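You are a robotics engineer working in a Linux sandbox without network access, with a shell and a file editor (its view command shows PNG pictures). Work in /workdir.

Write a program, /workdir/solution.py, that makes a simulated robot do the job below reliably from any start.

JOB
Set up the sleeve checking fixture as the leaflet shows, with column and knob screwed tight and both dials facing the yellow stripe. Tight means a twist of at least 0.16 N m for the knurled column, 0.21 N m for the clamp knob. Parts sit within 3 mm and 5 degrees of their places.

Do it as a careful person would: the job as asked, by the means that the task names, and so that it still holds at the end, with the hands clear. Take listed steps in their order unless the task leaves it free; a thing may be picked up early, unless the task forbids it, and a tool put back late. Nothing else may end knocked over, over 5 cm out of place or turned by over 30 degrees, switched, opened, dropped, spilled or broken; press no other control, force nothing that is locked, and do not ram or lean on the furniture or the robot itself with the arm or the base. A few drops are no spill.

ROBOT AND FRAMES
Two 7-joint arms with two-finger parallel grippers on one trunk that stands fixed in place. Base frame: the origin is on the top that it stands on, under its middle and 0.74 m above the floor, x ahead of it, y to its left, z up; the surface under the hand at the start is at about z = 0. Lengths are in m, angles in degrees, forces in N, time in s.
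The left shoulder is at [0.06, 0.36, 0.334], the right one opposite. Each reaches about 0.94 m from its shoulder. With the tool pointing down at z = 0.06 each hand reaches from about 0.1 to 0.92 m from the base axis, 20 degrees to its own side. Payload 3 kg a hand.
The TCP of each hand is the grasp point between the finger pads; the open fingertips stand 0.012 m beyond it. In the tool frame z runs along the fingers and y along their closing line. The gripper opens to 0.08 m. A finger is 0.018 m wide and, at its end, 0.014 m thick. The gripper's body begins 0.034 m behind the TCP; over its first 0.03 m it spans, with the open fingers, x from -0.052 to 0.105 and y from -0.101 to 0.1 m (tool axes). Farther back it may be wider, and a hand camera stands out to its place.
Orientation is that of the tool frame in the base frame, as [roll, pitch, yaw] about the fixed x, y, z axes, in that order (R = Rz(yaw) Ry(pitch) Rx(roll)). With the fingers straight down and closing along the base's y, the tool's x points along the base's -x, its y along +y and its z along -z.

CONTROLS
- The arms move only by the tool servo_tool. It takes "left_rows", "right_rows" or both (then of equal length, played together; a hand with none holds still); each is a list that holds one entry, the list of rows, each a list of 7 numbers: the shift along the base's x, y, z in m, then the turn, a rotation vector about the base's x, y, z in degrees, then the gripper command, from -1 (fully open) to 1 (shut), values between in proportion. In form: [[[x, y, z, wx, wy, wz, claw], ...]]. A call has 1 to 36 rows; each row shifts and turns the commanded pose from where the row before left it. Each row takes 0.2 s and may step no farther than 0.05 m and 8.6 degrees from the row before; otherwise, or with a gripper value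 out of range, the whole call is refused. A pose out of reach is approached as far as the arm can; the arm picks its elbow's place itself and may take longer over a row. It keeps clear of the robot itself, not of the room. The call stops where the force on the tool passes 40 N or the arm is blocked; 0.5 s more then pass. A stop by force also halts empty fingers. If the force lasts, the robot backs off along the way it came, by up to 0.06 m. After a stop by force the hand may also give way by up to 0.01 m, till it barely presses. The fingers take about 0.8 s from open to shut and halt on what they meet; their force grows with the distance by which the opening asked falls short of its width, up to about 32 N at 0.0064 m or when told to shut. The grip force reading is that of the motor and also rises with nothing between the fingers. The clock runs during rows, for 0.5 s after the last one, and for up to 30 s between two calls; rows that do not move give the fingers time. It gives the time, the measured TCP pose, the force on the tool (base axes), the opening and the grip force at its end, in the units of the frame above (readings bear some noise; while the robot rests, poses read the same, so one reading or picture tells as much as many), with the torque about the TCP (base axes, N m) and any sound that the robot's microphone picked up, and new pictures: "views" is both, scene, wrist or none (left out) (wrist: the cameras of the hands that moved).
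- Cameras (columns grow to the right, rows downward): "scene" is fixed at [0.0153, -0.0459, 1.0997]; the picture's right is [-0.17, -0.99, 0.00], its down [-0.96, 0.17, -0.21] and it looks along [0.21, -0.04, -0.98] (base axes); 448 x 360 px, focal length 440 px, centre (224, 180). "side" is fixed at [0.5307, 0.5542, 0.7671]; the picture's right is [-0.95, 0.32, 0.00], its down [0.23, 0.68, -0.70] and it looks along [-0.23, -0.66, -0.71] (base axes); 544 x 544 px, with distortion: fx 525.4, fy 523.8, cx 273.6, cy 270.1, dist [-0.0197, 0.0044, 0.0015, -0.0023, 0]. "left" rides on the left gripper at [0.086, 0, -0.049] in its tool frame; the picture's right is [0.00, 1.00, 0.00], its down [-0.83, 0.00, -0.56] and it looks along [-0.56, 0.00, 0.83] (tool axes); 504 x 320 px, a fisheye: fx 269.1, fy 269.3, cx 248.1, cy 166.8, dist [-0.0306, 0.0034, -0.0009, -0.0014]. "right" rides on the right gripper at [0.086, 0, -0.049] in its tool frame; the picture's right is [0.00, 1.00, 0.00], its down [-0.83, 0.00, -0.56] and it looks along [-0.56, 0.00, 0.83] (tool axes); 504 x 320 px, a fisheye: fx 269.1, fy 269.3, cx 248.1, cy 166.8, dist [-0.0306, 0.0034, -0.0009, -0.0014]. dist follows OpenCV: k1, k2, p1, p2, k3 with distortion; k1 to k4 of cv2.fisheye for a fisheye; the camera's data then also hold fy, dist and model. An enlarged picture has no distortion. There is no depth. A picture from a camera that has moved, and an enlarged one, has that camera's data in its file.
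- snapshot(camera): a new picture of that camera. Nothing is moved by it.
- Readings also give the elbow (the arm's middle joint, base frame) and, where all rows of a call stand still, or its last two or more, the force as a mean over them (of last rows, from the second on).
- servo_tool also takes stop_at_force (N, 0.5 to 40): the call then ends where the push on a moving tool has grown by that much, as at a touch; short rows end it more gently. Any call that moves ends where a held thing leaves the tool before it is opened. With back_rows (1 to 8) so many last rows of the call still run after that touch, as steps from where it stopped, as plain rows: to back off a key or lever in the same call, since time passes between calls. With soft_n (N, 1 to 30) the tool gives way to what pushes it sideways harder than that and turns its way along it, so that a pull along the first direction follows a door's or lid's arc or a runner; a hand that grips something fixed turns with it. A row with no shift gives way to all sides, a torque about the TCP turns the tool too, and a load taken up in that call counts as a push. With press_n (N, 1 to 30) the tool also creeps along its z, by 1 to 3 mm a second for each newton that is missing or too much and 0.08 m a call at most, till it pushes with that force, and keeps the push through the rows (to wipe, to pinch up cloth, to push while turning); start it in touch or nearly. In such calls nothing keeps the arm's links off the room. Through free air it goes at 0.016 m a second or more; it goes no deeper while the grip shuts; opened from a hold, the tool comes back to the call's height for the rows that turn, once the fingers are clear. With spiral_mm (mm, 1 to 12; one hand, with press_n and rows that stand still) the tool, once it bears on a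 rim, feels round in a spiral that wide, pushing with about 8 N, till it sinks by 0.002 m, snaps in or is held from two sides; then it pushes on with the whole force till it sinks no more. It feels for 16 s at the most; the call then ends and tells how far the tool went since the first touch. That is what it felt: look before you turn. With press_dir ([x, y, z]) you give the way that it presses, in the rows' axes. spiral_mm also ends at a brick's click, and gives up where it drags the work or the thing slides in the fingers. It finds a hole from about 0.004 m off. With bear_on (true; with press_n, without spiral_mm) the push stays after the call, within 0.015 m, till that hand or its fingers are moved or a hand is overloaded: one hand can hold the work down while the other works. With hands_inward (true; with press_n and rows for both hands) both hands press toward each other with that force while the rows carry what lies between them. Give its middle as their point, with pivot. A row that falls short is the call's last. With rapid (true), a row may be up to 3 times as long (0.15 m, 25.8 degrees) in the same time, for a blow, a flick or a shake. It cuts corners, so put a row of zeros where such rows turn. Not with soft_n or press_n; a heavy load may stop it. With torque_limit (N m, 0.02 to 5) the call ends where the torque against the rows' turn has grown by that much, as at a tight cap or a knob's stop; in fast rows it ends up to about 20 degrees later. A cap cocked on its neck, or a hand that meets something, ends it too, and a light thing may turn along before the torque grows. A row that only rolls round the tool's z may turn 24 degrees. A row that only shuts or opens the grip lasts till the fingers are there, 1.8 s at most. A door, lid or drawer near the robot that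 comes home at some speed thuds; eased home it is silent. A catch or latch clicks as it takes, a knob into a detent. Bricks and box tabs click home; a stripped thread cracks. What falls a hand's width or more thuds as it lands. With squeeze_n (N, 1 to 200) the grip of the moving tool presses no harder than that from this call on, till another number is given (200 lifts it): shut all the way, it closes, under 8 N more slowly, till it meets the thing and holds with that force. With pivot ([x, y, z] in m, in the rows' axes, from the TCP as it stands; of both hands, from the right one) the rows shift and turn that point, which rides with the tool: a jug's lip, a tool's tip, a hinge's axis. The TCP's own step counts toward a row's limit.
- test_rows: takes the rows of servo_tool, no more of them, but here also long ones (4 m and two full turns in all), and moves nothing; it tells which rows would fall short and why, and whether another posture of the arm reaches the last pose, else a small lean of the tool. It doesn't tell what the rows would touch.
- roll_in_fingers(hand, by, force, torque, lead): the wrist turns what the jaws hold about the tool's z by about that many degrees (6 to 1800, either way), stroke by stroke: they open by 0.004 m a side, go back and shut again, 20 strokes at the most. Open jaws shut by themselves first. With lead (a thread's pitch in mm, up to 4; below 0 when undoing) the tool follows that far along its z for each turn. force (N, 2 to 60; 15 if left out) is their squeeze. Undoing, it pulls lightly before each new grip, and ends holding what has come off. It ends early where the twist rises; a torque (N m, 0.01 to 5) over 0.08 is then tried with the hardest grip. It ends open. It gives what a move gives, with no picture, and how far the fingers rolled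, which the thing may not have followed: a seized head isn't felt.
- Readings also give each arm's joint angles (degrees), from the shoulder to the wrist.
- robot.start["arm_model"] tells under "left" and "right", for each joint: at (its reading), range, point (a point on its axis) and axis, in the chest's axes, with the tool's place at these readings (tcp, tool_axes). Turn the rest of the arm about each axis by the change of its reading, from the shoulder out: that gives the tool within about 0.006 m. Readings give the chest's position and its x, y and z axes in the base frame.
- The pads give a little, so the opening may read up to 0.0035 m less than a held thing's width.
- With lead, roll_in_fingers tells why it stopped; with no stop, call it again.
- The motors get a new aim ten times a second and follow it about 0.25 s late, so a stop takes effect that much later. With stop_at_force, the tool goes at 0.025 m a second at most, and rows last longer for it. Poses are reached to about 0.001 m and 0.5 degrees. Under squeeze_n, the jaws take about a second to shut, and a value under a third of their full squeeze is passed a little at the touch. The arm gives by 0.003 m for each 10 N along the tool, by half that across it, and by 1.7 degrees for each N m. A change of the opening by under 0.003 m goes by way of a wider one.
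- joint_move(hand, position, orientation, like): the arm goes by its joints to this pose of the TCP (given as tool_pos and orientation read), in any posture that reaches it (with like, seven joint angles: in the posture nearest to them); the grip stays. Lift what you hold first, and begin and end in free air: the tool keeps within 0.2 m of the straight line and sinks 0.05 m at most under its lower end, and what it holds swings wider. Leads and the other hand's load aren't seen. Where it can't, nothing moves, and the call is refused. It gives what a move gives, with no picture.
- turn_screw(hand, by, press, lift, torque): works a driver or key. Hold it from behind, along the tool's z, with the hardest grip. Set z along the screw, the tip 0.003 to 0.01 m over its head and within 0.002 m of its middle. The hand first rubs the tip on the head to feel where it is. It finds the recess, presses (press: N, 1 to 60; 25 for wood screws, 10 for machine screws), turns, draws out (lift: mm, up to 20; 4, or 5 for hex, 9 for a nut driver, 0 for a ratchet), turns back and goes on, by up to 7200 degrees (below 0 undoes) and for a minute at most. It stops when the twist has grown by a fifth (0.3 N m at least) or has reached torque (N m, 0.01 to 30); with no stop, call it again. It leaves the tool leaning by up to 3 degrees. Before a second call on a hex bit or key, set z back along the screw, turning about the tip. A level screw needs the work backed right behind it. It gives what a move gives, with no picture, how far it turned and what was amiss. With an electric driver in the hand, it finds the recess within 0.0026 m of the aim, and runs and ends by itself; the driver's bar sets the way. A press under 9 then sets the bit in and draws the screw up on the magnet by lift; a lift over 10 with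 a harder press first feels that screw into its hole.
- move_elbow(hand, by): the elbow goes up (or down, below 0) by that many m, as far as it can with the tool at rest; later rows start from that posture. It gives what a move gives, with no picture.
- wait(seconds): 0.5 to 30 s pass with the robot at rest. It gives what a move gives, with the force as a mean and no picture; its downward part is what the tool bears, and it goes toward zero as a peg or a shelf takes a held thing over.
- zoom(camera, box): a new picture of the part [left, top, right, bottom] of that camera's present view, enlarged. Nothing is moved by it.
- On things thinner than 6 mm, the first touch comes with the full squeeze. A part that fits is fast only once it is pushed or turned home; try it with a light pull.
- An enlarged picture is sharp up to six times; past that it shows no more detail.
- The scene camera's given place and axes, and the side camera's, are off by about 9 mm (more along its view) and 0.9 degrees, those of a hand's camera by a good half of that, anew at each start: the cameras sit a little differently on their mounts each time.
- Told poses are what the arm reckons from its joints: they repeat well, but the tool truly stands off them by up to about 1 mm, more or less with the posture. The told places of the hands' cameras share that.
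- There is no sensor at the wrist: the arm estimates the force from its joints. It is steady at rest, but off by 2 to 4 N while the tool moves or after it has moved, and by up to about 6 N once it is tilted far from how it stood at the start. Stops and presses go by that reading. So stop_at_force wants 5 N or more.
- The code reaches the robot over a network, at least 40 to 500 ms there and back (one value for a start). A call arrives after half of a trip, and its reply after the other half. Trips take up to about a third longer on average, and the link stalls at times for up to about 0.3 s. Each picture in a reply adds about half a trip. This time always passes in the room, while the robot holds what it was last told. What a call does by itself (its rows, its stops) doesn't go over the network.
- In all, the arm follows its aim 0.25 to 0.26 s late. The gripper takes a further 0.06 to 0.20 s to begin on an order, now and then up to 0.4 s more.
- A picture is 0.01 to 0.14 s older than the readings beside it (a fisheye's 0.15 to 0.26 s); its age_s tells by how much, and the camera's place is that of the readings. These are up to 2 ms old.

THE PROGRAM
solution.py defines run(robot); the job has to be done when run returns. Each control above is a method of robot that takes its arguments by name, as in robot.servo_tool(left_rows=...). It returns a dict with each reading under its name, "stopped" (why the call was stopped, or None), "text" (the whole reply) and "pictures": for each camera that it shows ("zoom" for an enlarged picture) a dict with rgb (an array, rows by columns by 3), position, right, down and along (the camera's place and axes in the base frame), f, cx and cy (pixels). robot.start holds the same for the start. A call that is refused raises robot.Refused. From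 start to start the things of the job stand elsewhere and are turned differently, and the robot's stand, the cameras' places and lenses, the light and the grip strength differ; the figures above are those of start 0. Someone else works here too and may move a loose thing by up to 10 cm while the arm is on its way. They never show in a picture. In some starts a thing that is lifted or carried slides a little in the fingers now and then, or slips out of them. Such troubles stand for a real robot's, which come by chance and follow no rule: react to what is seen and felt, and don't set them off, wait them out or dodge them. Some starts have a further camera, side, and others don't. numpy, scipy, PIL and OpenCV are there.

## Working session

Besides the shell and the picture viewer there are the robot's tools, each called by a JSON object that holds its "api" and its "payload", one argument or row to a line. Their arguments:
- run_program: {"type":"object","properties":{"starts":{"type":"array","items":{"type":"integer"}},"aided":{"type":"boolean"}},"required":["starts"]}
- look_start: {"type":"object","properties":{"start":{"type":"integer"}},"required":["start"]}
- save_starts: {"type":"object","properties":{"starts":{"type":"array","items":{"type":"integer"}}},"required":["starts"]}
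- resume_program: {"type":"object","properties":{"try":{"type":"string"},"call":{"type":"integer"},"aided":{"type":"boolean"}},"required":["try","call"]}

Start 0 reads:
time_s: 0.0
left_tool_pos: [0.5762, -0.0561, 0.3251]
left_orientation: [-180.0, 0.0, -179.9]
left_wrist_force: [0.0, 0.0, 0.0]
left_wrist_torque: [0.0, 0.0, 0.0]
left_finger_gap: 0.08
left_gripper_force: 0.0
left_joint angles: [35.0, 20.7, 4.6, 91.6, -1.8, 67.8, 40.0]
left_elbow: [0.2111, 0.2472, 0.601]
right_tool_pos: [0.3597, -0.4172, 0.3083]
right_orientation: [-180.0, 0.0, -179.9]
right_wrist_force: [0.0, 0.0, 0.0]
right_wrist_torque: [0.0, 0.0, 0.0]
right_finger_gap: 0.08
right_gripper_force: 0.1
right_joint angles: [4.3, -45.8, -14.7, 161.4, -11.7, 63.9, -0.9]
right_elbow: [-0.108, -0.3939, 0.6121]
chest position: [0.0001, -0.0, 0.334]
chest axes: [[1.0, 0.0004, 0.0], [-0.0004, 1.0, 0.0], [0.0, 0.0, 1.0]]
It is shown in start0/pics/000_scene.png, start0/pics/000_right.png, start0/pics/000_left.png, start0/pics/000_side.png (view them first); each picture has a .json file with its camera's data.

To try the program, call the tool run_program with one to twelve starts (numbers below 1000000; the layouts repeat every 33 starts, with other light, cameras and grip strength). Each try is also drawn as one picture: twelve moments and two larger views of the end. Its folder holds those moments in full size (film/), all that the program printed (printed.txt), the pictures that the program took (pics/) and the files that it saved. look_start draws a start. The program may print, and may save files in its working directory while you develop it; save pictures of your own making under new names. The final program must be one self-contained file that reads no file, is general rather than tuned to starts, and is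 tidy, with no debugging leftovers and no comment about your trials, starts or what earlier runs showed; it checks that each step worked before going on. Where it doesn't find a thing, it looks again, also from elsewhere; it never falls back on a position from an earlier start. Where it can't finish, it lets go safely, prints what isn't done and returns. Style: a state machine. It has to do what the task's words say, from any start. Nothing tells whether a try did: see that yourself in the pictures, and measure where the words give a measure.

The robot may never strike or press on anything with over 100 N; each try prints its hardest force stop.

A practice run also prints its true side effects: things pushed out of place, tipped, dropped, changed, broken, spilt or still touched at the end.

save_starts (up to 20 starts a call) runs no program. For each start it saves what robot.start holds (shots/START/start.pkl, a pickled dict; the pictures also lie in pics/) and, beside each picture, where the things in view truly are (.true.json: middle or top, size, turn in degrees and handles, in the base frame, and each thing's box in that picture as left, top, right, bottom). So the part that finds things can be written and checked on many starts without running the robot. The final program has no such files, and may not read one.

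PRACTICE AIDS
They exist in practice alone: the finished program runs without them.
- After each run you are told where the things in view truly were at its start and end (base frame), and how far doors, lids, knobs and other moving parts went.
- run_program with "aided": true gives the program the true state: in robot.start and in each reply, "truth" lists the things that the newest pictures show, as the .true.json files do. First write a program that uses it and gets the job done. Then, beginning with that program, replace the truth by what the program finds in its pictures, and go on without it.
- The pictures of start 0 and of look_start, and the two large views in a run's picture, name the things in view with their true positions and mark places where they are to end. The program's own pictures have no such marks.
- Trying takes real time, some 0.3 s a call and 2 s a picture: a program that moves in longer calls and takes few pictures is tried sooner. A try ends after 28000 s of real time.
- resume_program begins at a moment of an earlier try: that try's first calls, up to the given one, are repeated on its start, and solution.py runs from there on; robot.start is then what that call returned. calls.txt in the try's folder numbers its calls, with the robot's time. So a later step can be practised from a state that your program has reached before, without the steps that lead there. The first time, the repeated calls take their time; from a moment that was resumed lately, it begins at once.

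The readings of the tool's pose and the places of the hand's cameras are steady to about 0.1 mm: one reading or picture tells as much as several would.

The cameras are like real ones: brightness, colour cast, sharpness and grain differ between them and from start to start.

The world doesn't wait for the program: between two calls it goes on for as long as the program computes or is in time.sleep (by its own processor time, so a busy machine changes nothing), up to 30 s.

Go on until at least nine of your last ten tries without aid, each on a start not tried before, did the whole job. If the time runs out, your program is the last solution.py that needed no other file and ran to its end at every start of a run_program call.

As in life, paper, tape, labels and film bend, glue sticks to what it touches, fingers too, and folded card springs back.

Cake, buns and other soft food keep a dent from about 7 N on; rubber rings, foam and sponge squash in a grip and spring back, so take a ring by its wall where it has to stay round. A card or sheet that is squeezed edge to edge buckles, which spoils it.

```bash
cd /workdir; ls -laR . | head -60; for f in start0/pics/*.json; do echo $f; cat $f; echo; done; nproc; free -g; python3 -V
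```

```text
.:
total 16
drwxr-xr-x  4 agent agent 4096 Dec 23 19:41 .
drwxr-xr-x 22 root  root  4096 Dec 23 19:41 ..
drwxr-xr-x  2 agent agent 4096 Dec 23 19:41 pics
drwxr-xr-x  3 agent agent 4096 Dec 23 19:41 start0

./pics:
total 8
drwxr-xr-x 2 agent agent 4096 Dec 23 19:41 .
drwxr-xr-x 4 agent agent 4096 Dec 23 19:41 ..

./start0:
total 12
drwxr-xr-x 3 agent agent 4096 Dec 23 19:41 .
drwxr-xr-x 4 agent agent 4096 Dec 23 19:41 ..
drwxr-xr-x 2 agent agent 4096 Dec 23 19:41 pics

./start0/pics:
total 1176
drwxr-xr-x 2 agent agent   4096 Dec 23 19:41 .
drwxr-xr-x 3 agent agent   4096 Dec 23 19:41 ..
-rw-r--r-- 1 agent agent    272 Jan  1  1970 000_left.json
-rw-r--r-- 1 agent agent 243283 Jan  1  1970 000_left.png
-rw-r--r-- 1 agent agent    273 Jan  1  1970 000_right.json
-rw-r--r-- 1 agent agent 235677 Jan  1  1970 000_right.png
-rw-r--r-- 1 agent agent    200 Jan  1  1970 000_scene.json
-rw-r--r-- 1 agent agent 279003 Jan  1  1970 000_scene.png
-rw-r--r-- 1 agent agent    277 Jan  1  1970 000_side.json
-rw-r--r-- 1 agent agent 410136 Jan  1  1970 000_side.png
start0/pics/000_left.json
{"position": [0.4906, -0.0554, 0.3743], "right": [-0.0023, 1.0, -0.0002], "down": [0.8265, 0.002, 0.563], "along": [0.563, 0.0011, -0.8265], "f": 269.1, "cx": 248.1, "cy": 166.8, "fy": 269.3, "dist": [-0.0306, 0.0034, -0.0009, -0.0014], "model": "fisheye", "age_s": 0.229}
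start0/pics/000_right.json
{"position": [0.2733, -0.4178, 0.3576], "right": [-0.0019, 1.0, -0.0003], "down": [0.8264, 0.0017, 0.563], "along": [0.563, 0.0008, -0.8264], "f": 269.1, "cx": 248.1, "cy": 166.8, "fy": 269.3, "dist": [-0.0306, 0.0034, -0.0009, -0.0014], "model": "fisheye", "age_s": 0.158}
start0/pics/000_scene.json
{"position": [0.0153, -0.0459, 1.0997], "right": [-0.1705, -0.9854, 0.0], "down": [-0.9626, 0.1666, -0.2137], "along": [0.2105, -0.0364, -0.9769], "f": 439.9, "cx": 224.0, "cy": 180.0, "age_s": 0.041}
start0/pics/000_side.json
{"position": [0.5307, 0.5542, 0.7671], "right": [-0.9468, 0.3219, 0.0], "down": [0.2297, 0.6755, -0.7006], "along": [-0.2255, -0.6634, -0.7135], "f": 525.4, "cx": 273.6, "cy": 270.1, "fy": 523.8, "dist": [-0.0197, 0.0044, 0.0015, -0.0023, 0], "model": "radial", "age_s": 0.054}
2
               total        used        free      shared  buff/cache   available
Mem:               3           0           3           0           0           3
Swap:              0           0           0
Python 3.13.15
```

View /workdir/start0/pics/000_scene.png

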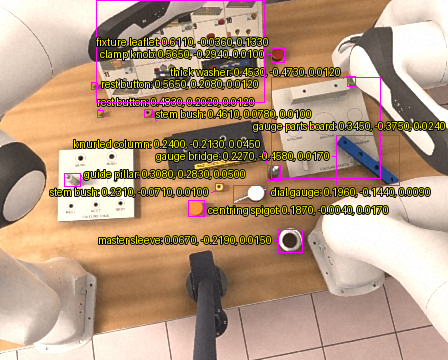

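View /workdir/start0/pics/000_side.png

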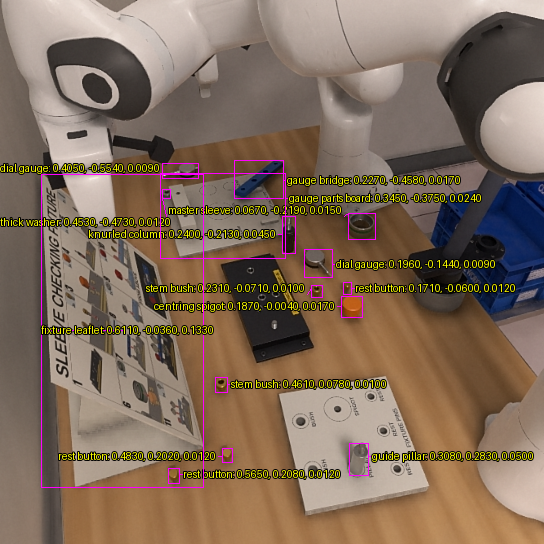

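View /workdir/start0/pics/000_left.png

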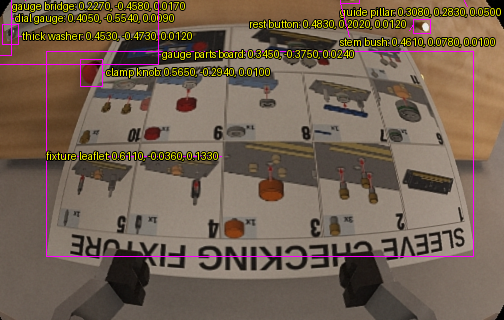

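View /workdir/start0/pics/000_right.png

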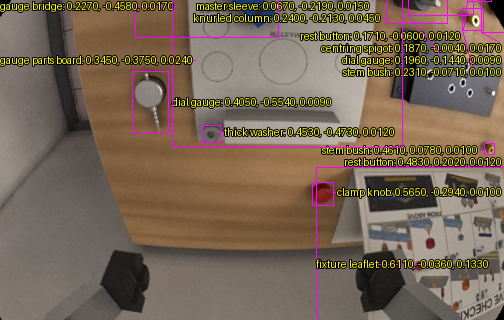

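{"api": "save_starts", "payload": {
  "starts": [0,1,2,3,4,5,6,7,8,9,10,11,12,13,14,15,16,17,18,19]
}}

```text
shots/0: start.pkl, pics/000_scene.true.json, pics/000_right.true.json, pics/000_left.true.json, pics/000_side.true.json
shots/1: start.pkl, pics/000_scene.true.json, pics/000_right.true.json, pics/000_left.true.json, pics/000_side.true.json
shots/2: start.pkl, pics/000_scene.true.json, pics/000_right.true.json, pics/000_left.true.json, pics/000_side.true.json
shots/3: start.pkl, pics/000_scene.true.json, pics/000_right.true.json, pics/000_left.true.json, pics/000_side.true.json
shots/4: start.pkl, pics/000_scene.true.json, pics/000_right.true.json, pics/000_left.true.json, pics/000_side.true.json
shots/5: start.pkl, pics/000_scene.true.json, pics/000_right.true.json, pics/000_left.true.json, pics/000_side.true.json
shots/6: start.pkl, pics/000_scene.true.json, pics/000_right.true.json, pics/000_left.true.json, pics/000_side.true.json
shots/7: start.pkl, pics/000_scene.true.json, pics/000_right.true.json, pics/000_left.true.json, pics/000_side.true.json
shots/8: start.pkl, pics/000_scene.true.json, pics/000_right.true.json, pics/000_left.true.json, pics/000_side.true.json
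shots/9: start.pkl, pics/000_scene.true.json, pics/000_right.true.json, pics/000_left.true.json, pics/000_side.true.json
shots/10: start.pkl, pics/000_scene.true.json, pics/000_right.true.json, pics/000_left.true.json, pics/000_side.true.json
shots/11: start.pkl, pics/000_scene.true.json, pics/000_right.true.json, pics/000_left.true.json, pics/000_side.true.json
shots/12: start.pkl, pics/000_scene.true.json, pics/000_right.true.json, pics/000_left.true.json, pics/000_side.true.json
shots/13: start.pkl, pics/000_scene.true.json, pics/000_right.true.json, pics/000_left.true.json, pics/000_side.true.json
shots/14: start.pkl, pics/000_scene.true.json, pics/000_right.true.json, pics/000_left.true.json, pics/000_side.true.json
shots/15: start.pkl, pics/000_scene.true.json, pics/000_right.true.json, pics/000_left.true.json, pics/000_side.true.json
shots/16: start.pkl, pics/000_scene.true.json, pics/000_right.true.json, pics/000_left.true.json, pics/000_side.true.json
shots/17: start.pkl, pics/000_scene.true.json, pics/000_right.true.json, pics/000_left.true.json, pics/000_side.true.json
shots/18: start.pkl, pics/000_scene.true.json, pics/000_right.true.json, pics/000_left.true.json, pics/000_side.true.json
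shots/19: start.pkl, pics/000_scene.true.json, pics/000_right.true.json, pics/000_left.true.json, pics/000_side.true.json
```

```bash
cd /workdir; ls -R shots | head -40; cat shots/0/pics/*scene.true.json; pip list 2>/dev/null
```

```text
shots:
0
1
10
11
12
13
14
15
16
17
18
19
2
3
4
5
6
7
8
9

shots/0:
pics
start.pkl

shots/0/pics:
000_left.json
000_left.png
000_left.true.json
000_right.json
000_right.png
000_right.true.json
000_scene.json
000_scene.png
000_scene.true.json
000_side.json
000_side.png
000_side.true.json

{"time_s": 0.0, "things": [{"name": "rest button", "centre": [0.171, -0.06, 0.012], "size": [0.014, 0.014, 0.024], "yaw": -28.0, "tilt": 0, "foot_top_z": [0.0, 0.024]}, {"name": "rest button", "centre": [0.483, 0.202, 0.012], "size": [0.014, 0.014, 0.024], "yaw": 168.0, "tilt": 0, "foot_top_z": [0.0, 0.024], "box": [97, 110, 103, 117]}, {"name": "rest button", "centre": [0.565, 0.208, 0.012], "size": [0.014, 0.014, 0.024], "yaw": -107.0, "tilt": 0, "foot_top_z": [0.0, 0.024], "box": [91, 82, 97, 89]}, {"name": "centring spigot", "centre": [0.187, -0.004, 0.017], "size": [0.037, 0.037, 0.034], "yaw": -80.0, "tilt": 0, "foot_top_z": [0.0, 0.034], "box": [188, 200, 204, 216]}, {"name": "guide pillar", "centre": [0.308, 0.283, 0.05], "size": [0.02, 0.02, 0.088], "yaw": -97.0, "tilt": 0, "foot_top_z": [0.006, 0.094], "box": [64, 173, 80, 186]}, {"name": "master sleeve", "centre": [0.067, -0.219, 0.015], "size": [0.056, 0.056, 0.03], "yaw": 56.0, "tilt": 0, "foot_top_z": [0.0, 0.03], "box": [278, 229, 302, 252]}, {"name": "gauge bridge", "centre": [0.227, -0.458, 0.017], "size": [0.184, 0.028, 0.012], "yaw": -139.0, "tilt": 8, "foot_top_z": [0.0, 0.034], "box": [336, 135, 399, 185]}, {"name": "thick washer", "centre": [0.453, -0.473, 0.012], "size": [0.026,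 0.026, 0.008], "yaw": -103.0, "tilt": 0, "foot_top_z": [0.008, 0.016], "box": [347, 76, 355, 86]}, {"name": "stem bush", "centre": [0.461, 0.078, 0.01], "size": [0.02, 0.02, 0.02], "yaw": -121.0, "tilt": 0, "foot_top_z": [0.0, 0.02], "box": [144, 109, 152, 117]}, {"name": "dial gauge", "centre": [0.196, -0.144, 0.009], "size": [0.044, 0.018, 0.092], "yaw": 12.0, "tilt": 90, "foot_top_z": [0.0, 0.018], "box": [233, 185, 267, 203]}, {"name": "stem bush", "centre": [0.231, -0.071, 0.01], "size": [0.02, 0.02, 0.02], "yaw": -106.0, "tilt": 0, "foot_top_z": [0.0, 0.02], "box": [215, 183, 223, 191]}, {"name": "dial gauge", "centre": [0.405, -0.554, 0.009], "size": [0.044, 0.018, 0.092], "yaw": -85.0, "tilt": 90, "foot_top_z": [0.0, 0.018]}, {"name": "knurled column", "centre": [0.24, -0.213, 0.045], "size": [0.026, 0.026, 0.089], "yaw": -146.0, "tilt": 0, "foot_top_z": [0.0, 0.089], "box": [267, 165, 280, 180]}, {"name": "clamp knob", "centre": [0.565, -0.294, 0.01], "size": [0.033, 0.033, 0.019], "yaw": -63.0, "tilt": 0, "foot_top_z": [0.0, 0.019], "box": [271, 48, 284, 62]}, {"name": "fixture leaflet", "centre": [0.611, -0.036, 0.133], "size": [0.42, 0.193, 0.265], "yaw": -90.0, "tilt": 0, "foot_top_z": [0.0, 0.265], "box": [96, 0, 264, 102]}, {"name": "gauge parts board", "centre": [0.345, -0.375, 0.024], "size": [0.24, 0.244, 0.048], "yaw": -90.0, "tilt": 0, "foot_top_z": [0.0, 0.048], "box": [271, 77, 380, 178]}]}
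```

{"api": "save_starts", "payload": {
  "starts": [20,21,22,23,24,25,26,27,28,29,30,31,32]
}}

```text
shots/20: start.pkl, pics/000_scene.true.json, pics/000_right.true.json, pics/000_left.true.json, pics/000_side.true.json
shots/21: start.pkl, pics/000_scene.true.json, pics/000_right.true.json, pics/000_left.true.json, pics/000_side.true.json
shots/22: start.pkl, pics/000_scene.true.json, pics/000_right.true.json, pics/000_left.true.json, pics/000_side.true.json
shots/23: start.pkl, pics/000_scene.true.json, pics/000_right.true.json, pics/000_left.true.json, pics/000_side.true.json
shots/24: start.pkl, pics/000_scene.true.json, pics/000_right.true.json, pics/000_left.true.json, pics/000_side.true.json
shots/25: start.pkl, pics/000_scene.true.json, pics/000_right.true.json, pics/000_left.true.json, pics/000_side.true.json
shots/26: start.pkl, pics/000_scene.true.json, pics/000_right.true.json, pics/000_left.true.json, pics/000_side.true.json
shots/27: start.pkl, pics/000_scene.true.json, pics/000_right.true.json, pics/000_left.true.json, pics/000_side.true.json
shots/28: start.pkl, pics/000_scene.true.json, pics/000_right.true.json, pics/000_left.true.json, pics/000_side.true.json
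shots/29: start.pkl, pics/000_scene.true.json, pics/000_right.true.json, pics/000_left.true.json, pics/000_side.true.json
shots/30: start.pkl, pics/000_scene.true.json, pics/000_right.true.json, pics/000_left.true.json, pics/000_side.true.json
shots/31: start.pkl, pics/000_scene.true.json, pics/000_right.true.json, pics/000_left.true.json, pics/000_side.true.json
shots/32: start.pkl, pics/000_scene.true.json, pics/000_right.true.json, pics/000_left.true.json, pics/000_side.true.json
```

```bash
cd /workdir; python3 - <<'E'
import pickle,json
s=pickle.load(open('shots/0/start.pkl','rb'))
for k,v in s.items():
    if k=='pictures':
        for c,p in v.items(): print(c,{a:(b.shape if hasattr(b,'shape') and a=='rgb' else b) for a,b in p.items()})
    else: print(k,':',v)
for t in json.load(open('shots/0/pics/000_side.true.json'))['things']: print(t)
import importlib.metadata as m
print([(d.name,d.version) for d in m.distributions()])
E
which gcc g++ cc; lscpu | head -30
```

```text
stopped : None
text : time_s: 0.0
left_tool_pos: [0.5762, -0.0561, 0.3251]
left_orientation: [-180.0, 0.0, -179.9]
left_wrist_force: [0.0, 0.0, 0.0]
left_wrist_torque: [0.0, 0.0, 0.0]
left_finger_gap: 0.08
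left_gripper_force: 0.0
left_joint angles: [35.0, 20.7, 4.6, 91.6, -1.8, 67.8, 40.0]
left_elbow: [0.2111, 0.2472, 0.601]
right_tool_pos: [0.3597, -0.4172, 0.3083]
right_orientation: [-180.0, 0.0, -179.9]
right_wrist_force: [0.0, 0.0, 0.0]
right_wrist_torque: [0.0, 0.0, 0.0]
right_finger_gap: 0.08
right_gripper_force: 0.1
right_joint angles: [4.3, -45.8, -14.7, 161.4, -11.7, 63.9, -0.9]
right_elbow: [-0.108, -0.3939, 0.6121]
chest position: [0.0001, -0.0, 0.334]
chest axes: [[1.0, 0.0004, 0.0], [-0.0004, 1.0, 0.0], [0.0, 0.0, 1.0]]
time_s : 0.0
left_tool_pos : [0.5762, -0.0561, 0.3251]
left_orientation : [-180.0, 0.0, -179.9]
left_wrist_force : [0.0, 0.0, 0.0]
left_wrist_torque : [0.0, 0.0, 0.0]
left_finger_gap : 0.08
left_gripper_force : 0.0
left_joint angles : [35.0, 20.7, 4.6, 91.6, -1.8, 67.8, 40.0]
left_elbow : [0.2111, 0.2472, 0.601]
right_tool_pos : [0.3597, -0.4172, 0.3083]
right_orientation : [-180.0, 0.0, -179.9]
right_wrist_force : [0.0, 0.0, 0.0]
right_wrist_torque : [0.0, 0.0, 0.0]
right_finger_gap : 0.08
right_gripper_force : 0.1
right_joint angles : [4.3, -45.8, -14.7, 161.4, -11.7, 63.9, -0.9]
right_elbow : [-0.108, -0.3939, 0.6121]
chest position : [0.0001, -0.0, 0.334]
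chest axes : [[1.0, 0.0004, 0.0], [-0.0004, 1.0, 0.0], [0.0, 0.0, 1.0]]
scene {'position': array([ 0.0153, -0.0459,  1.0997]), 'right': array([-0.1705, -0.9854,  0.    ]), 'down': array([-0.9626,  0.1666, -0.2137]), 'along': array([ 0.2105, -0.0364, -0.9769]), 'f': 439.9, 'cx': 224.0, 'cy': 180.0, 'age_s': 0.041, 'rgb': (360, 448, 3)}
right {'position': array([ 0.2733, -0.4178,  0.3576]), 'right': array([-1.9e-03,  1.0e+00, -3.0e-04]), 'down': array([0.8264, 0.0017, 0.563 ]), 'along': array([ 5.630e-01,  8.000e-04, -8.264e-01]), 'f': 269.1, 'cx': 248.1, 'cy': 166.8, 'fy': 269.3, 'dist': array([-0.0306,  0.0034, -0.0009, -0.0014]), 'model': 'fisheye', 'age_s': 0.158, 'rgb': (320, 504, 3)}
left {'position': array([ 0.4906, -0.0554,  0.3743]), 'right': array([-2.3e-03,  1.0e+00, -2.0e-04]), 'down': array([0.8265, 0.002 , 0.563 ]), 'along': array([ 0.563 ,  0.0011, -0.8265]), 'f': 269.1, 'cx': 248.1, 'cy': 166.8, 'fy': 269.3, 'dist': array([-0.0306,  0.0034, -0.0009, -0.0014]), 'model': 'fisheye', 'age_s': 0.229, 'rgb': (320, 504, 3)}
side {'position': array([0.5307, 0.5542, 0.7671]), 'right': array([-0.9468,  0.3219,  0.    ]), 'down': array([ 0.2297,  0.6755, -0.7006]), 'along': array([-0.2255, -0.6634, -0.7135]), 'f': 525.4, 'cx': 273.6, 'cy': 270.1, 'fy': 523.8, 'dist': array([-0.0197,  0.0044,  0.0015, -0.0023,  0.    ]), 'model': 'radial', 'age_s': 0.054, 'rgb': (544, 544, 3)}
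arm_model : {'left': {'at': [34.96, 20.65, 4.62, 91.6, -1.76, 67.82, 40.01], 'range': [[-164.0, 164.0], [-99.0, 99.0], [-164.0, 164.0], [6.0, 174.0], [-164.0, 164.0], [-33.0, 179.0], [-209.0, 119.0]], 'point': [[0.06, 0.36, 0.0], [0.06, 0.36, 0.0], [0.1513, 0.2961, 0.2957], [0.2106, 0.2466, 0.2667], [0.5087, 0.0003, 0.1981], [0.5087, 0.0003, 0.1981], [0.5762, -0.0562, 0.0911]], 'axis': [[0.0, 0.0, -1.0], [0.573, 0.8196, 0.0], [-0.289, 0.2021, -0.9357], [0.6328, 0.7738, -0.0284], [-0.71, 0.5945, 0.3775], [0.642, 0.7667, 0.0], [0.0, 0.0, 1.0]], 'slides': [False, False, False, False, False, False, False], 'tcp': [0.5762, -0.0562, -0.0089], 'tool_axes': [[-1.0, -0.0012, 0.0], [-0.0012, 1.0, 0.0], [0.0, 0.0, -1.0]]}, 'right': {'at': [4.34, -45.75, -14.69, 161.37, -11.67, 63.89, -0.88], 'range': [[-164.0, 164.0], [-99.0, 99.0], [-164.0, 164.0], [6.0, 174.0], [-164.0, 164.0], [-33.0, 179.0], [-209.0, 119.0]], 'point': [[0.06, -0.36, 0.0], [0.06, -0.36, 0.0], [-0.1657, -0.3771, 0.2205], [-0.1086, -0.3938, 0.2777], [0.2715, -0.416, 0.1813], [0.2715, -0.416, 0.1813], [0.3595, -0.4173, 0.0744]], 'axis': [[0.0, 0.0, 1.0], [-0.0757, 0.9971, 0.0], [-0.7143, -0.0542, 0.6978], [0.1033, 0.9779, 0.1817], [0.898, -0.0131, -0.4399], [0.0147, 0.9999, 0.0001], [0.0004, 0.0001, -1.0]], 'slides': [False, False, False, False, False, False, False], 'tcp': [0.3596, -0.4173, -0.0256], 'tool_axes': [[-1.0, -0.0007, -0.0003], [-0.0007, 1.0, 0.0001], [0.0004, 0.0001, -1.0]]}}
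{'name': 'rest button', 'centre': [0.171, -0.06, 0.012], 'size': [0.014, 0.014, 0.024], 'yaw': -28.0, 'tilt': 0, 'foot_top_z': [0.0, 0.024], 'box': [343, 282, 351, 294]}
{'name': 'rest button', 'centre': [0.483, 0.202, 0.012], 'size': [0.014, 0.014, 0.024], 'yaw': 168.0, 'tilt': 0, 'foot_top_z': [0.0, 0.024], 'box': [222, 448, 232, 462]}
{'name': 'rest button', 'centre': [0.565, 0.208, 0.012], 'size': [0.014, 0.014, 0.024], 'yaw': -107.0, 'tilt': 0, 'foot_top_z': [0.0, 0.024], 'box': [168, 468, 179, 483]}
{'name': 'centring spigot', 'centre': [0.187, -0.004, 0.017], 'size': [0.037, 0.037, 0.034], 'yaw': -80.0, 'tilt': 0, 'foot_top_z': [0.0, 0.034], 'box': [341, 296, 362, 317]}
{'name': 'guide pillar', 'centre': [0.308, 0.283, 0.05], 'size': [0.02, 0.02, 0.088], 'yaw': -97.0, 'tilt': 0, 'foot_top_z': [0.006, 0.094], 'box': [349, 443, 368, 475]}
{'name': 'master sleeve', 'centre': [0.067, -0.219, 0.015], 'size': [0.056, 0.056, 0.03], 'yaw': 56.0, 'tilt': 0, 'foot_top_z': [0.0, 0.03], 'box': [348, 213, 375, 239]}
{'name': 'gauge bridge', 'centre': [0.227, -0.458, 0.017], 'size': [0.184, 0.028, 0.012], 'yaw': -139.0, 'tilt': 8, 'foot_top_z': [0.0, 0.034], 'box': [234, 160, 283, 198]}
{'name': 'thick washer', 'centre': [0.453, -0.473, 0.012], 'size': [0.026, 0.026, 0.008], 'yaw': -103.0, 'tilt': 0, 'foot_top_z': [0.008, 0.016], 'box': [162, 189, 170, 198]}
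{'name': 'stem bush', 'centre': [0.461, 0.078, 0.01], 'size': [0.02, 0.02, 0.02], 'yaw': -121.0, 'tilt': 0, 'foot_top_z': [0.0, 0.02], 'box': [215, 377, 227, 392]}
{'name': 'dial gauge', 'centre': [0.196, -0.144, 0.009], 'size': [0.044, 0.018, 0.092], 'yaw': 12.0, 'tilt': 90, 'foot_top_z': [0.0, 0.018], 'box': [304, 249, 332, 277]}
{'name': 'stem bush', 'centre': [0.231, -0.071, 0.01], 'size': [0.02, 0.02, 0.02], 'yaw': -106.0, 'tilt': 0, 'foot_top_z': [0.0, 0.02], 'box': [311, 285, 322, 297]}
{'name': 'dial gauge', 'centre': [0.405, -0.554, 0.009], 'size': [0.044, 0.018, 0.092], 'yaw': -85.0, 'tilt': 90, 'foot_top_z': [0.0, 0.018], 'box': [162, 163, 198, 178]}
{'name': 'knurled column', 'centre': [0.24, -0.213, 0.045], 'size': [0.026, 0.026, 0.089], 'yaw': -146.0, 'tilt': 0, 'foot_top_z': [0.0, 0.089], 'box': [282, 216, 295, 253]}
{'name': 'clamp knob', 'centre': [0.565, -0.294, 0.01], 'size': [0.033, 0.033, 0.019], 'yaw': -63.0, 'tilt': 0, 'foot_top_z': [0.0, 0.019]}
{'name': 'fixture leaflet', 'centre': [0.611, -0.036, 0.133], 'size': [0.42, 0.193, 0.265], 'yaw': -90.0, 'tilt': 0, 'foot_top_z': [0.0, 0.265], 'box': [41, 174, 203, 487]}
{'name': 'gauge parts board', 'centre': [0.345, -0.375, 0.024], 'size': [0.24, 0.244, 0.048], 'yaw': -90.0, 'tilt': 0, 'foot_top_z': [0.0, 0.048], 'box': [160, 173, 285, 258]}
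[('opencv-python-headless', '4.12.0.88'), ('PyOpenGL', '3.1.10'), ('scipy', '1.16.1'), ('pillow', '12.3.0'), ('fsspec', '2024.12.0'), ('numpy', '2.3.5'), ('absl-py', '2.2.2'), ('glfw', '2.10.0'), ('mujoco', '3.10.0'), ('etils', '1.12.0'), ('typing_extensions', '4.15.0'), ('importlib_resources', '6.4.4'), ('zipp', '3.21.0')]which: no gcc in (/usr/local/sbin:/usr/local/bin:/usr/sbin:/usr/bin:/sbin:/bin)
which: no g++ in (/usr/local/sbin:/usr/local/bin:/usr/sbin:/usr/bin:/sbin:/bin)
which: no cc in (/usr/local/sbin:/usr/local/bin:/usr/sbin:/usr/bin:/sbin:/bin)
bash: lscpu: command not found
```

```bash
cd /workdir; mkdir -p tmp; cat > mont.py <<'E'
import sys,cv2,numpy as np
def mont(files,out,cols,scale=1.0,labels=None):
    ims=[cv2.imread(f) if isinstance(f,str) else f for f in files]
    ims=[cv2.resize(i,None,fx=scale,fy=scale,interpolation=cv2.INTER_CUBIC if scale>1 else cv2.INTER_AREA) for i in ims]
    h=max(i.shape[0] for i in ims); w=max(i.shape[1] for i in ims)
    rows=(len(ims)+cols-1)//cols
    M=np.zeros((rows*h,cols*w,3),np.uint8)
    for k,i in enumerate(ims):
        i=i.copy()
        if labels: cv2.putText(i,str(labels[k]),(3,14),0,0.5,(0,255,0),1)
        M[k//cols*h:k//cols*h+i.shape[0],k%cols*w:k%cols*w+i.shape[1]]=i
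    cv2.imwrite(out,M)
if __name__=='__main__':
    import os
    mont(sys.argv[4:],sys.argv[1],int(sys.argv[2]),float(sys.argv[3]),[os.path.basename(f) for f in sys.argv[4:]])
E
python3 - <<'E'
from mont import mont
mont([f'shots/{i}/pics/000_scene.png' for i in range(12)],'tmp/m0.png',4,1.0,list(range(12)))
E
cat > solution.py <<'E'
import cv2
def run(robot):
    for cam,box in [('left',[40,40,280,200]),('left',[240,40,480,200]),('left',[40,130,280,290]),('left',[240,130,480,290]),('left',[80,0,320,100])]:
        r=robot.zoom(camera=cam,box=box)
        p=r['pictures']['zoom']
        print({k:(v.shape if k=='rgb' else v) for k,v in p.items()})
        print(r['text'])
E
```

```text
(no output)
```

{"api": "run_program", "payload": {
  "starts": [0]
}}

```text
start 0: the program ran to its end; ended at 1 s after 5 calls; force stops 0; side effects: none; picture: runs/003_start0/film.png
truly, at the start (base frame, m): rest button middle [0.171, -0.06, 0.012], turned -28.0 degrees; rest button middle [0.483, 0.202, 0.012], turned 168.0 degrees; rest button middle [0.565, 0.208, 0.012], turned -107.0 degrees; centring spigot middle [0.187, -0.004, 0.017], turned -80.0 degrees; guide pillar middle [0.308, 0.283, 0.05], turned -97.0 degrees; master sleeve middle [0.067, -0.219, 0.015], turned 56.0 degrees; gauge bridge middle [0.227, -0.458, 0.017], turned -139.0 degrees; thick washer middle [0.453, -0.473, 0.012], turned -103.0 degrees; stem bush middle [0.461, 0.078, 0.01], turned -121.0 degrees; dial gauge middle [0.196, -0.144, 0.009], turned 12.0 degrees; stem bush middle [0.231, -0.071, 0.01], turned -106.0 degrees; dial gauge middle [0.405, -0.554, 0.009], turned -85.0 degrees; knurled column middle [0.24, -0.213, 0.045], turned -146.0 degrees; clamp knob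 middle [0.565, -0.294, 0.01], turned -63.0 degrees; fixture leaflet middle [0.611, -0.036, 0.133], turned -90.0 degrees; gauge parts board middle [0.345, -0.375, 0.024], turned -90.0 degrees
truly, at the end (base frame, m): rest button middle [0.171, -0.06, 0.012], turned -28.0 degrees; rest button middle [0.483, 0.202, 0.012], turned 168.0 degrees; rest button middle [0.565, 0.208, 0.012], turned -107.0 degrees; centring spigot middle [0.187, -0.004, 0.017], turned -80.0 degrees; guide pillar middle [0.308, 0.283, 0.05], turned -97.0 degrees; master sleeve middle [0.067, -0.219, 0.015], turned 56.0 degrees; gauge bridge middle [0.227, -0.458, 0.017], turned -139.0 degrees; thick washer middle [0.453, -0.473, 0.012], turned -103.0 degrees; stem bush middle [0.461, 0.078, 0.01], turned -121.0 degrees; dial gauge middle [0.196, -0.144, 0.009], turned 12.0 degrees; stem bush middle [0.231, -0.071, 0.01], turned -106.0 degrees; dial gauge middle [0.405, -0.554, 0.009], turned -85.0 degrees; knurled column middle [0.24, -0.213, 0.045], turned -146.0 degrees; clamp knob middle [0.565, -0.294, 0.01], turned -63.0 degrees; fixture leaflet middle [0.611, -0.036, 0.133], turned -90.0 degrees; gauge parts board middle [0.345, -0.375, 0.024], turned -90.0 degrees
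{'position': array([ 0.4906, -0.0555,  0.3743]), 'right': array([-2.2e-03,  1.0e+00,  1.0e-04]), 'down': array([0.8264, 0.0018, 0.5632]), 'along': array([ 0.5632,  0.0013, -0.8264]), 'f': 396.1, 'cx': 452.3, 'cy': 357.6, 'age_s': 0.22, 'rgb': (504, 504, 3)}
1.47 times; it has an f, cx and cy of its own
{'position': array([ 0.4906, -0.0555,  0.3744]), 'right': array([-2.e-03,  1.e+00,  1.e-04]), 'down': array([0.8265, 0.0017, 0.5631]), 'along': array([ 0.5631,  0.0012, -0.8265]), 'f': 350.5, 'cx': 11.3, 'cy': 355.6, 'age_s': 0.21, 'rgb': (504, 504, 3)}
1.30 times; it has an f, cx and cy of its own
{'position': array([ 0.4906, -0.0555,  0.3744]), 'right': array([-2.e-03,  1.e+00, -1.e-04]), 'down': array([0.8265, 0.0017, 0.5631]), 'along': array([ 0.5631,  0.001 , -0.8265]), 'f': 399.2, 'cx': 452.3, 'cy': 153.8, 'age_s': 0.224, 'rgb': (504, 504, 3)}
1.48 times; it has an f, cx and cy of its own
{'position': array([ 0.4906, -0.0555,  0.3743]), 'right': array([-2.e-03,  1.e+00, -2.e-04]), 'down': array([0.8265, 0.0017, 0.5631]), 'along': array([ 0.5631,  0.0009, -0.8265]), 'f': 353.5, 'cx': 11.4, 'cy': 155.5, 'age_s': 0.225, 'rgb': (504, 504, 3)}
1.31 times; it has an f, cx and cy of its own
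{'position': array([ 0.4906, -0.0556,  0.3743]), 'right': array([-2.3e-03,  1.0e+00, -2.0e-04]), 'down': array([0.8265, 0.002 , 0.563 ]), 'along': array([ 0.563 ,  0.0011, -0.8265]), 'f': 413.4, 'cx': 370.4, 'cy': 488.6, 'age_s': 0.206, 'rgb': (504, 504, 3)}
1.54 times; it has an f, cx and cy of its own
```

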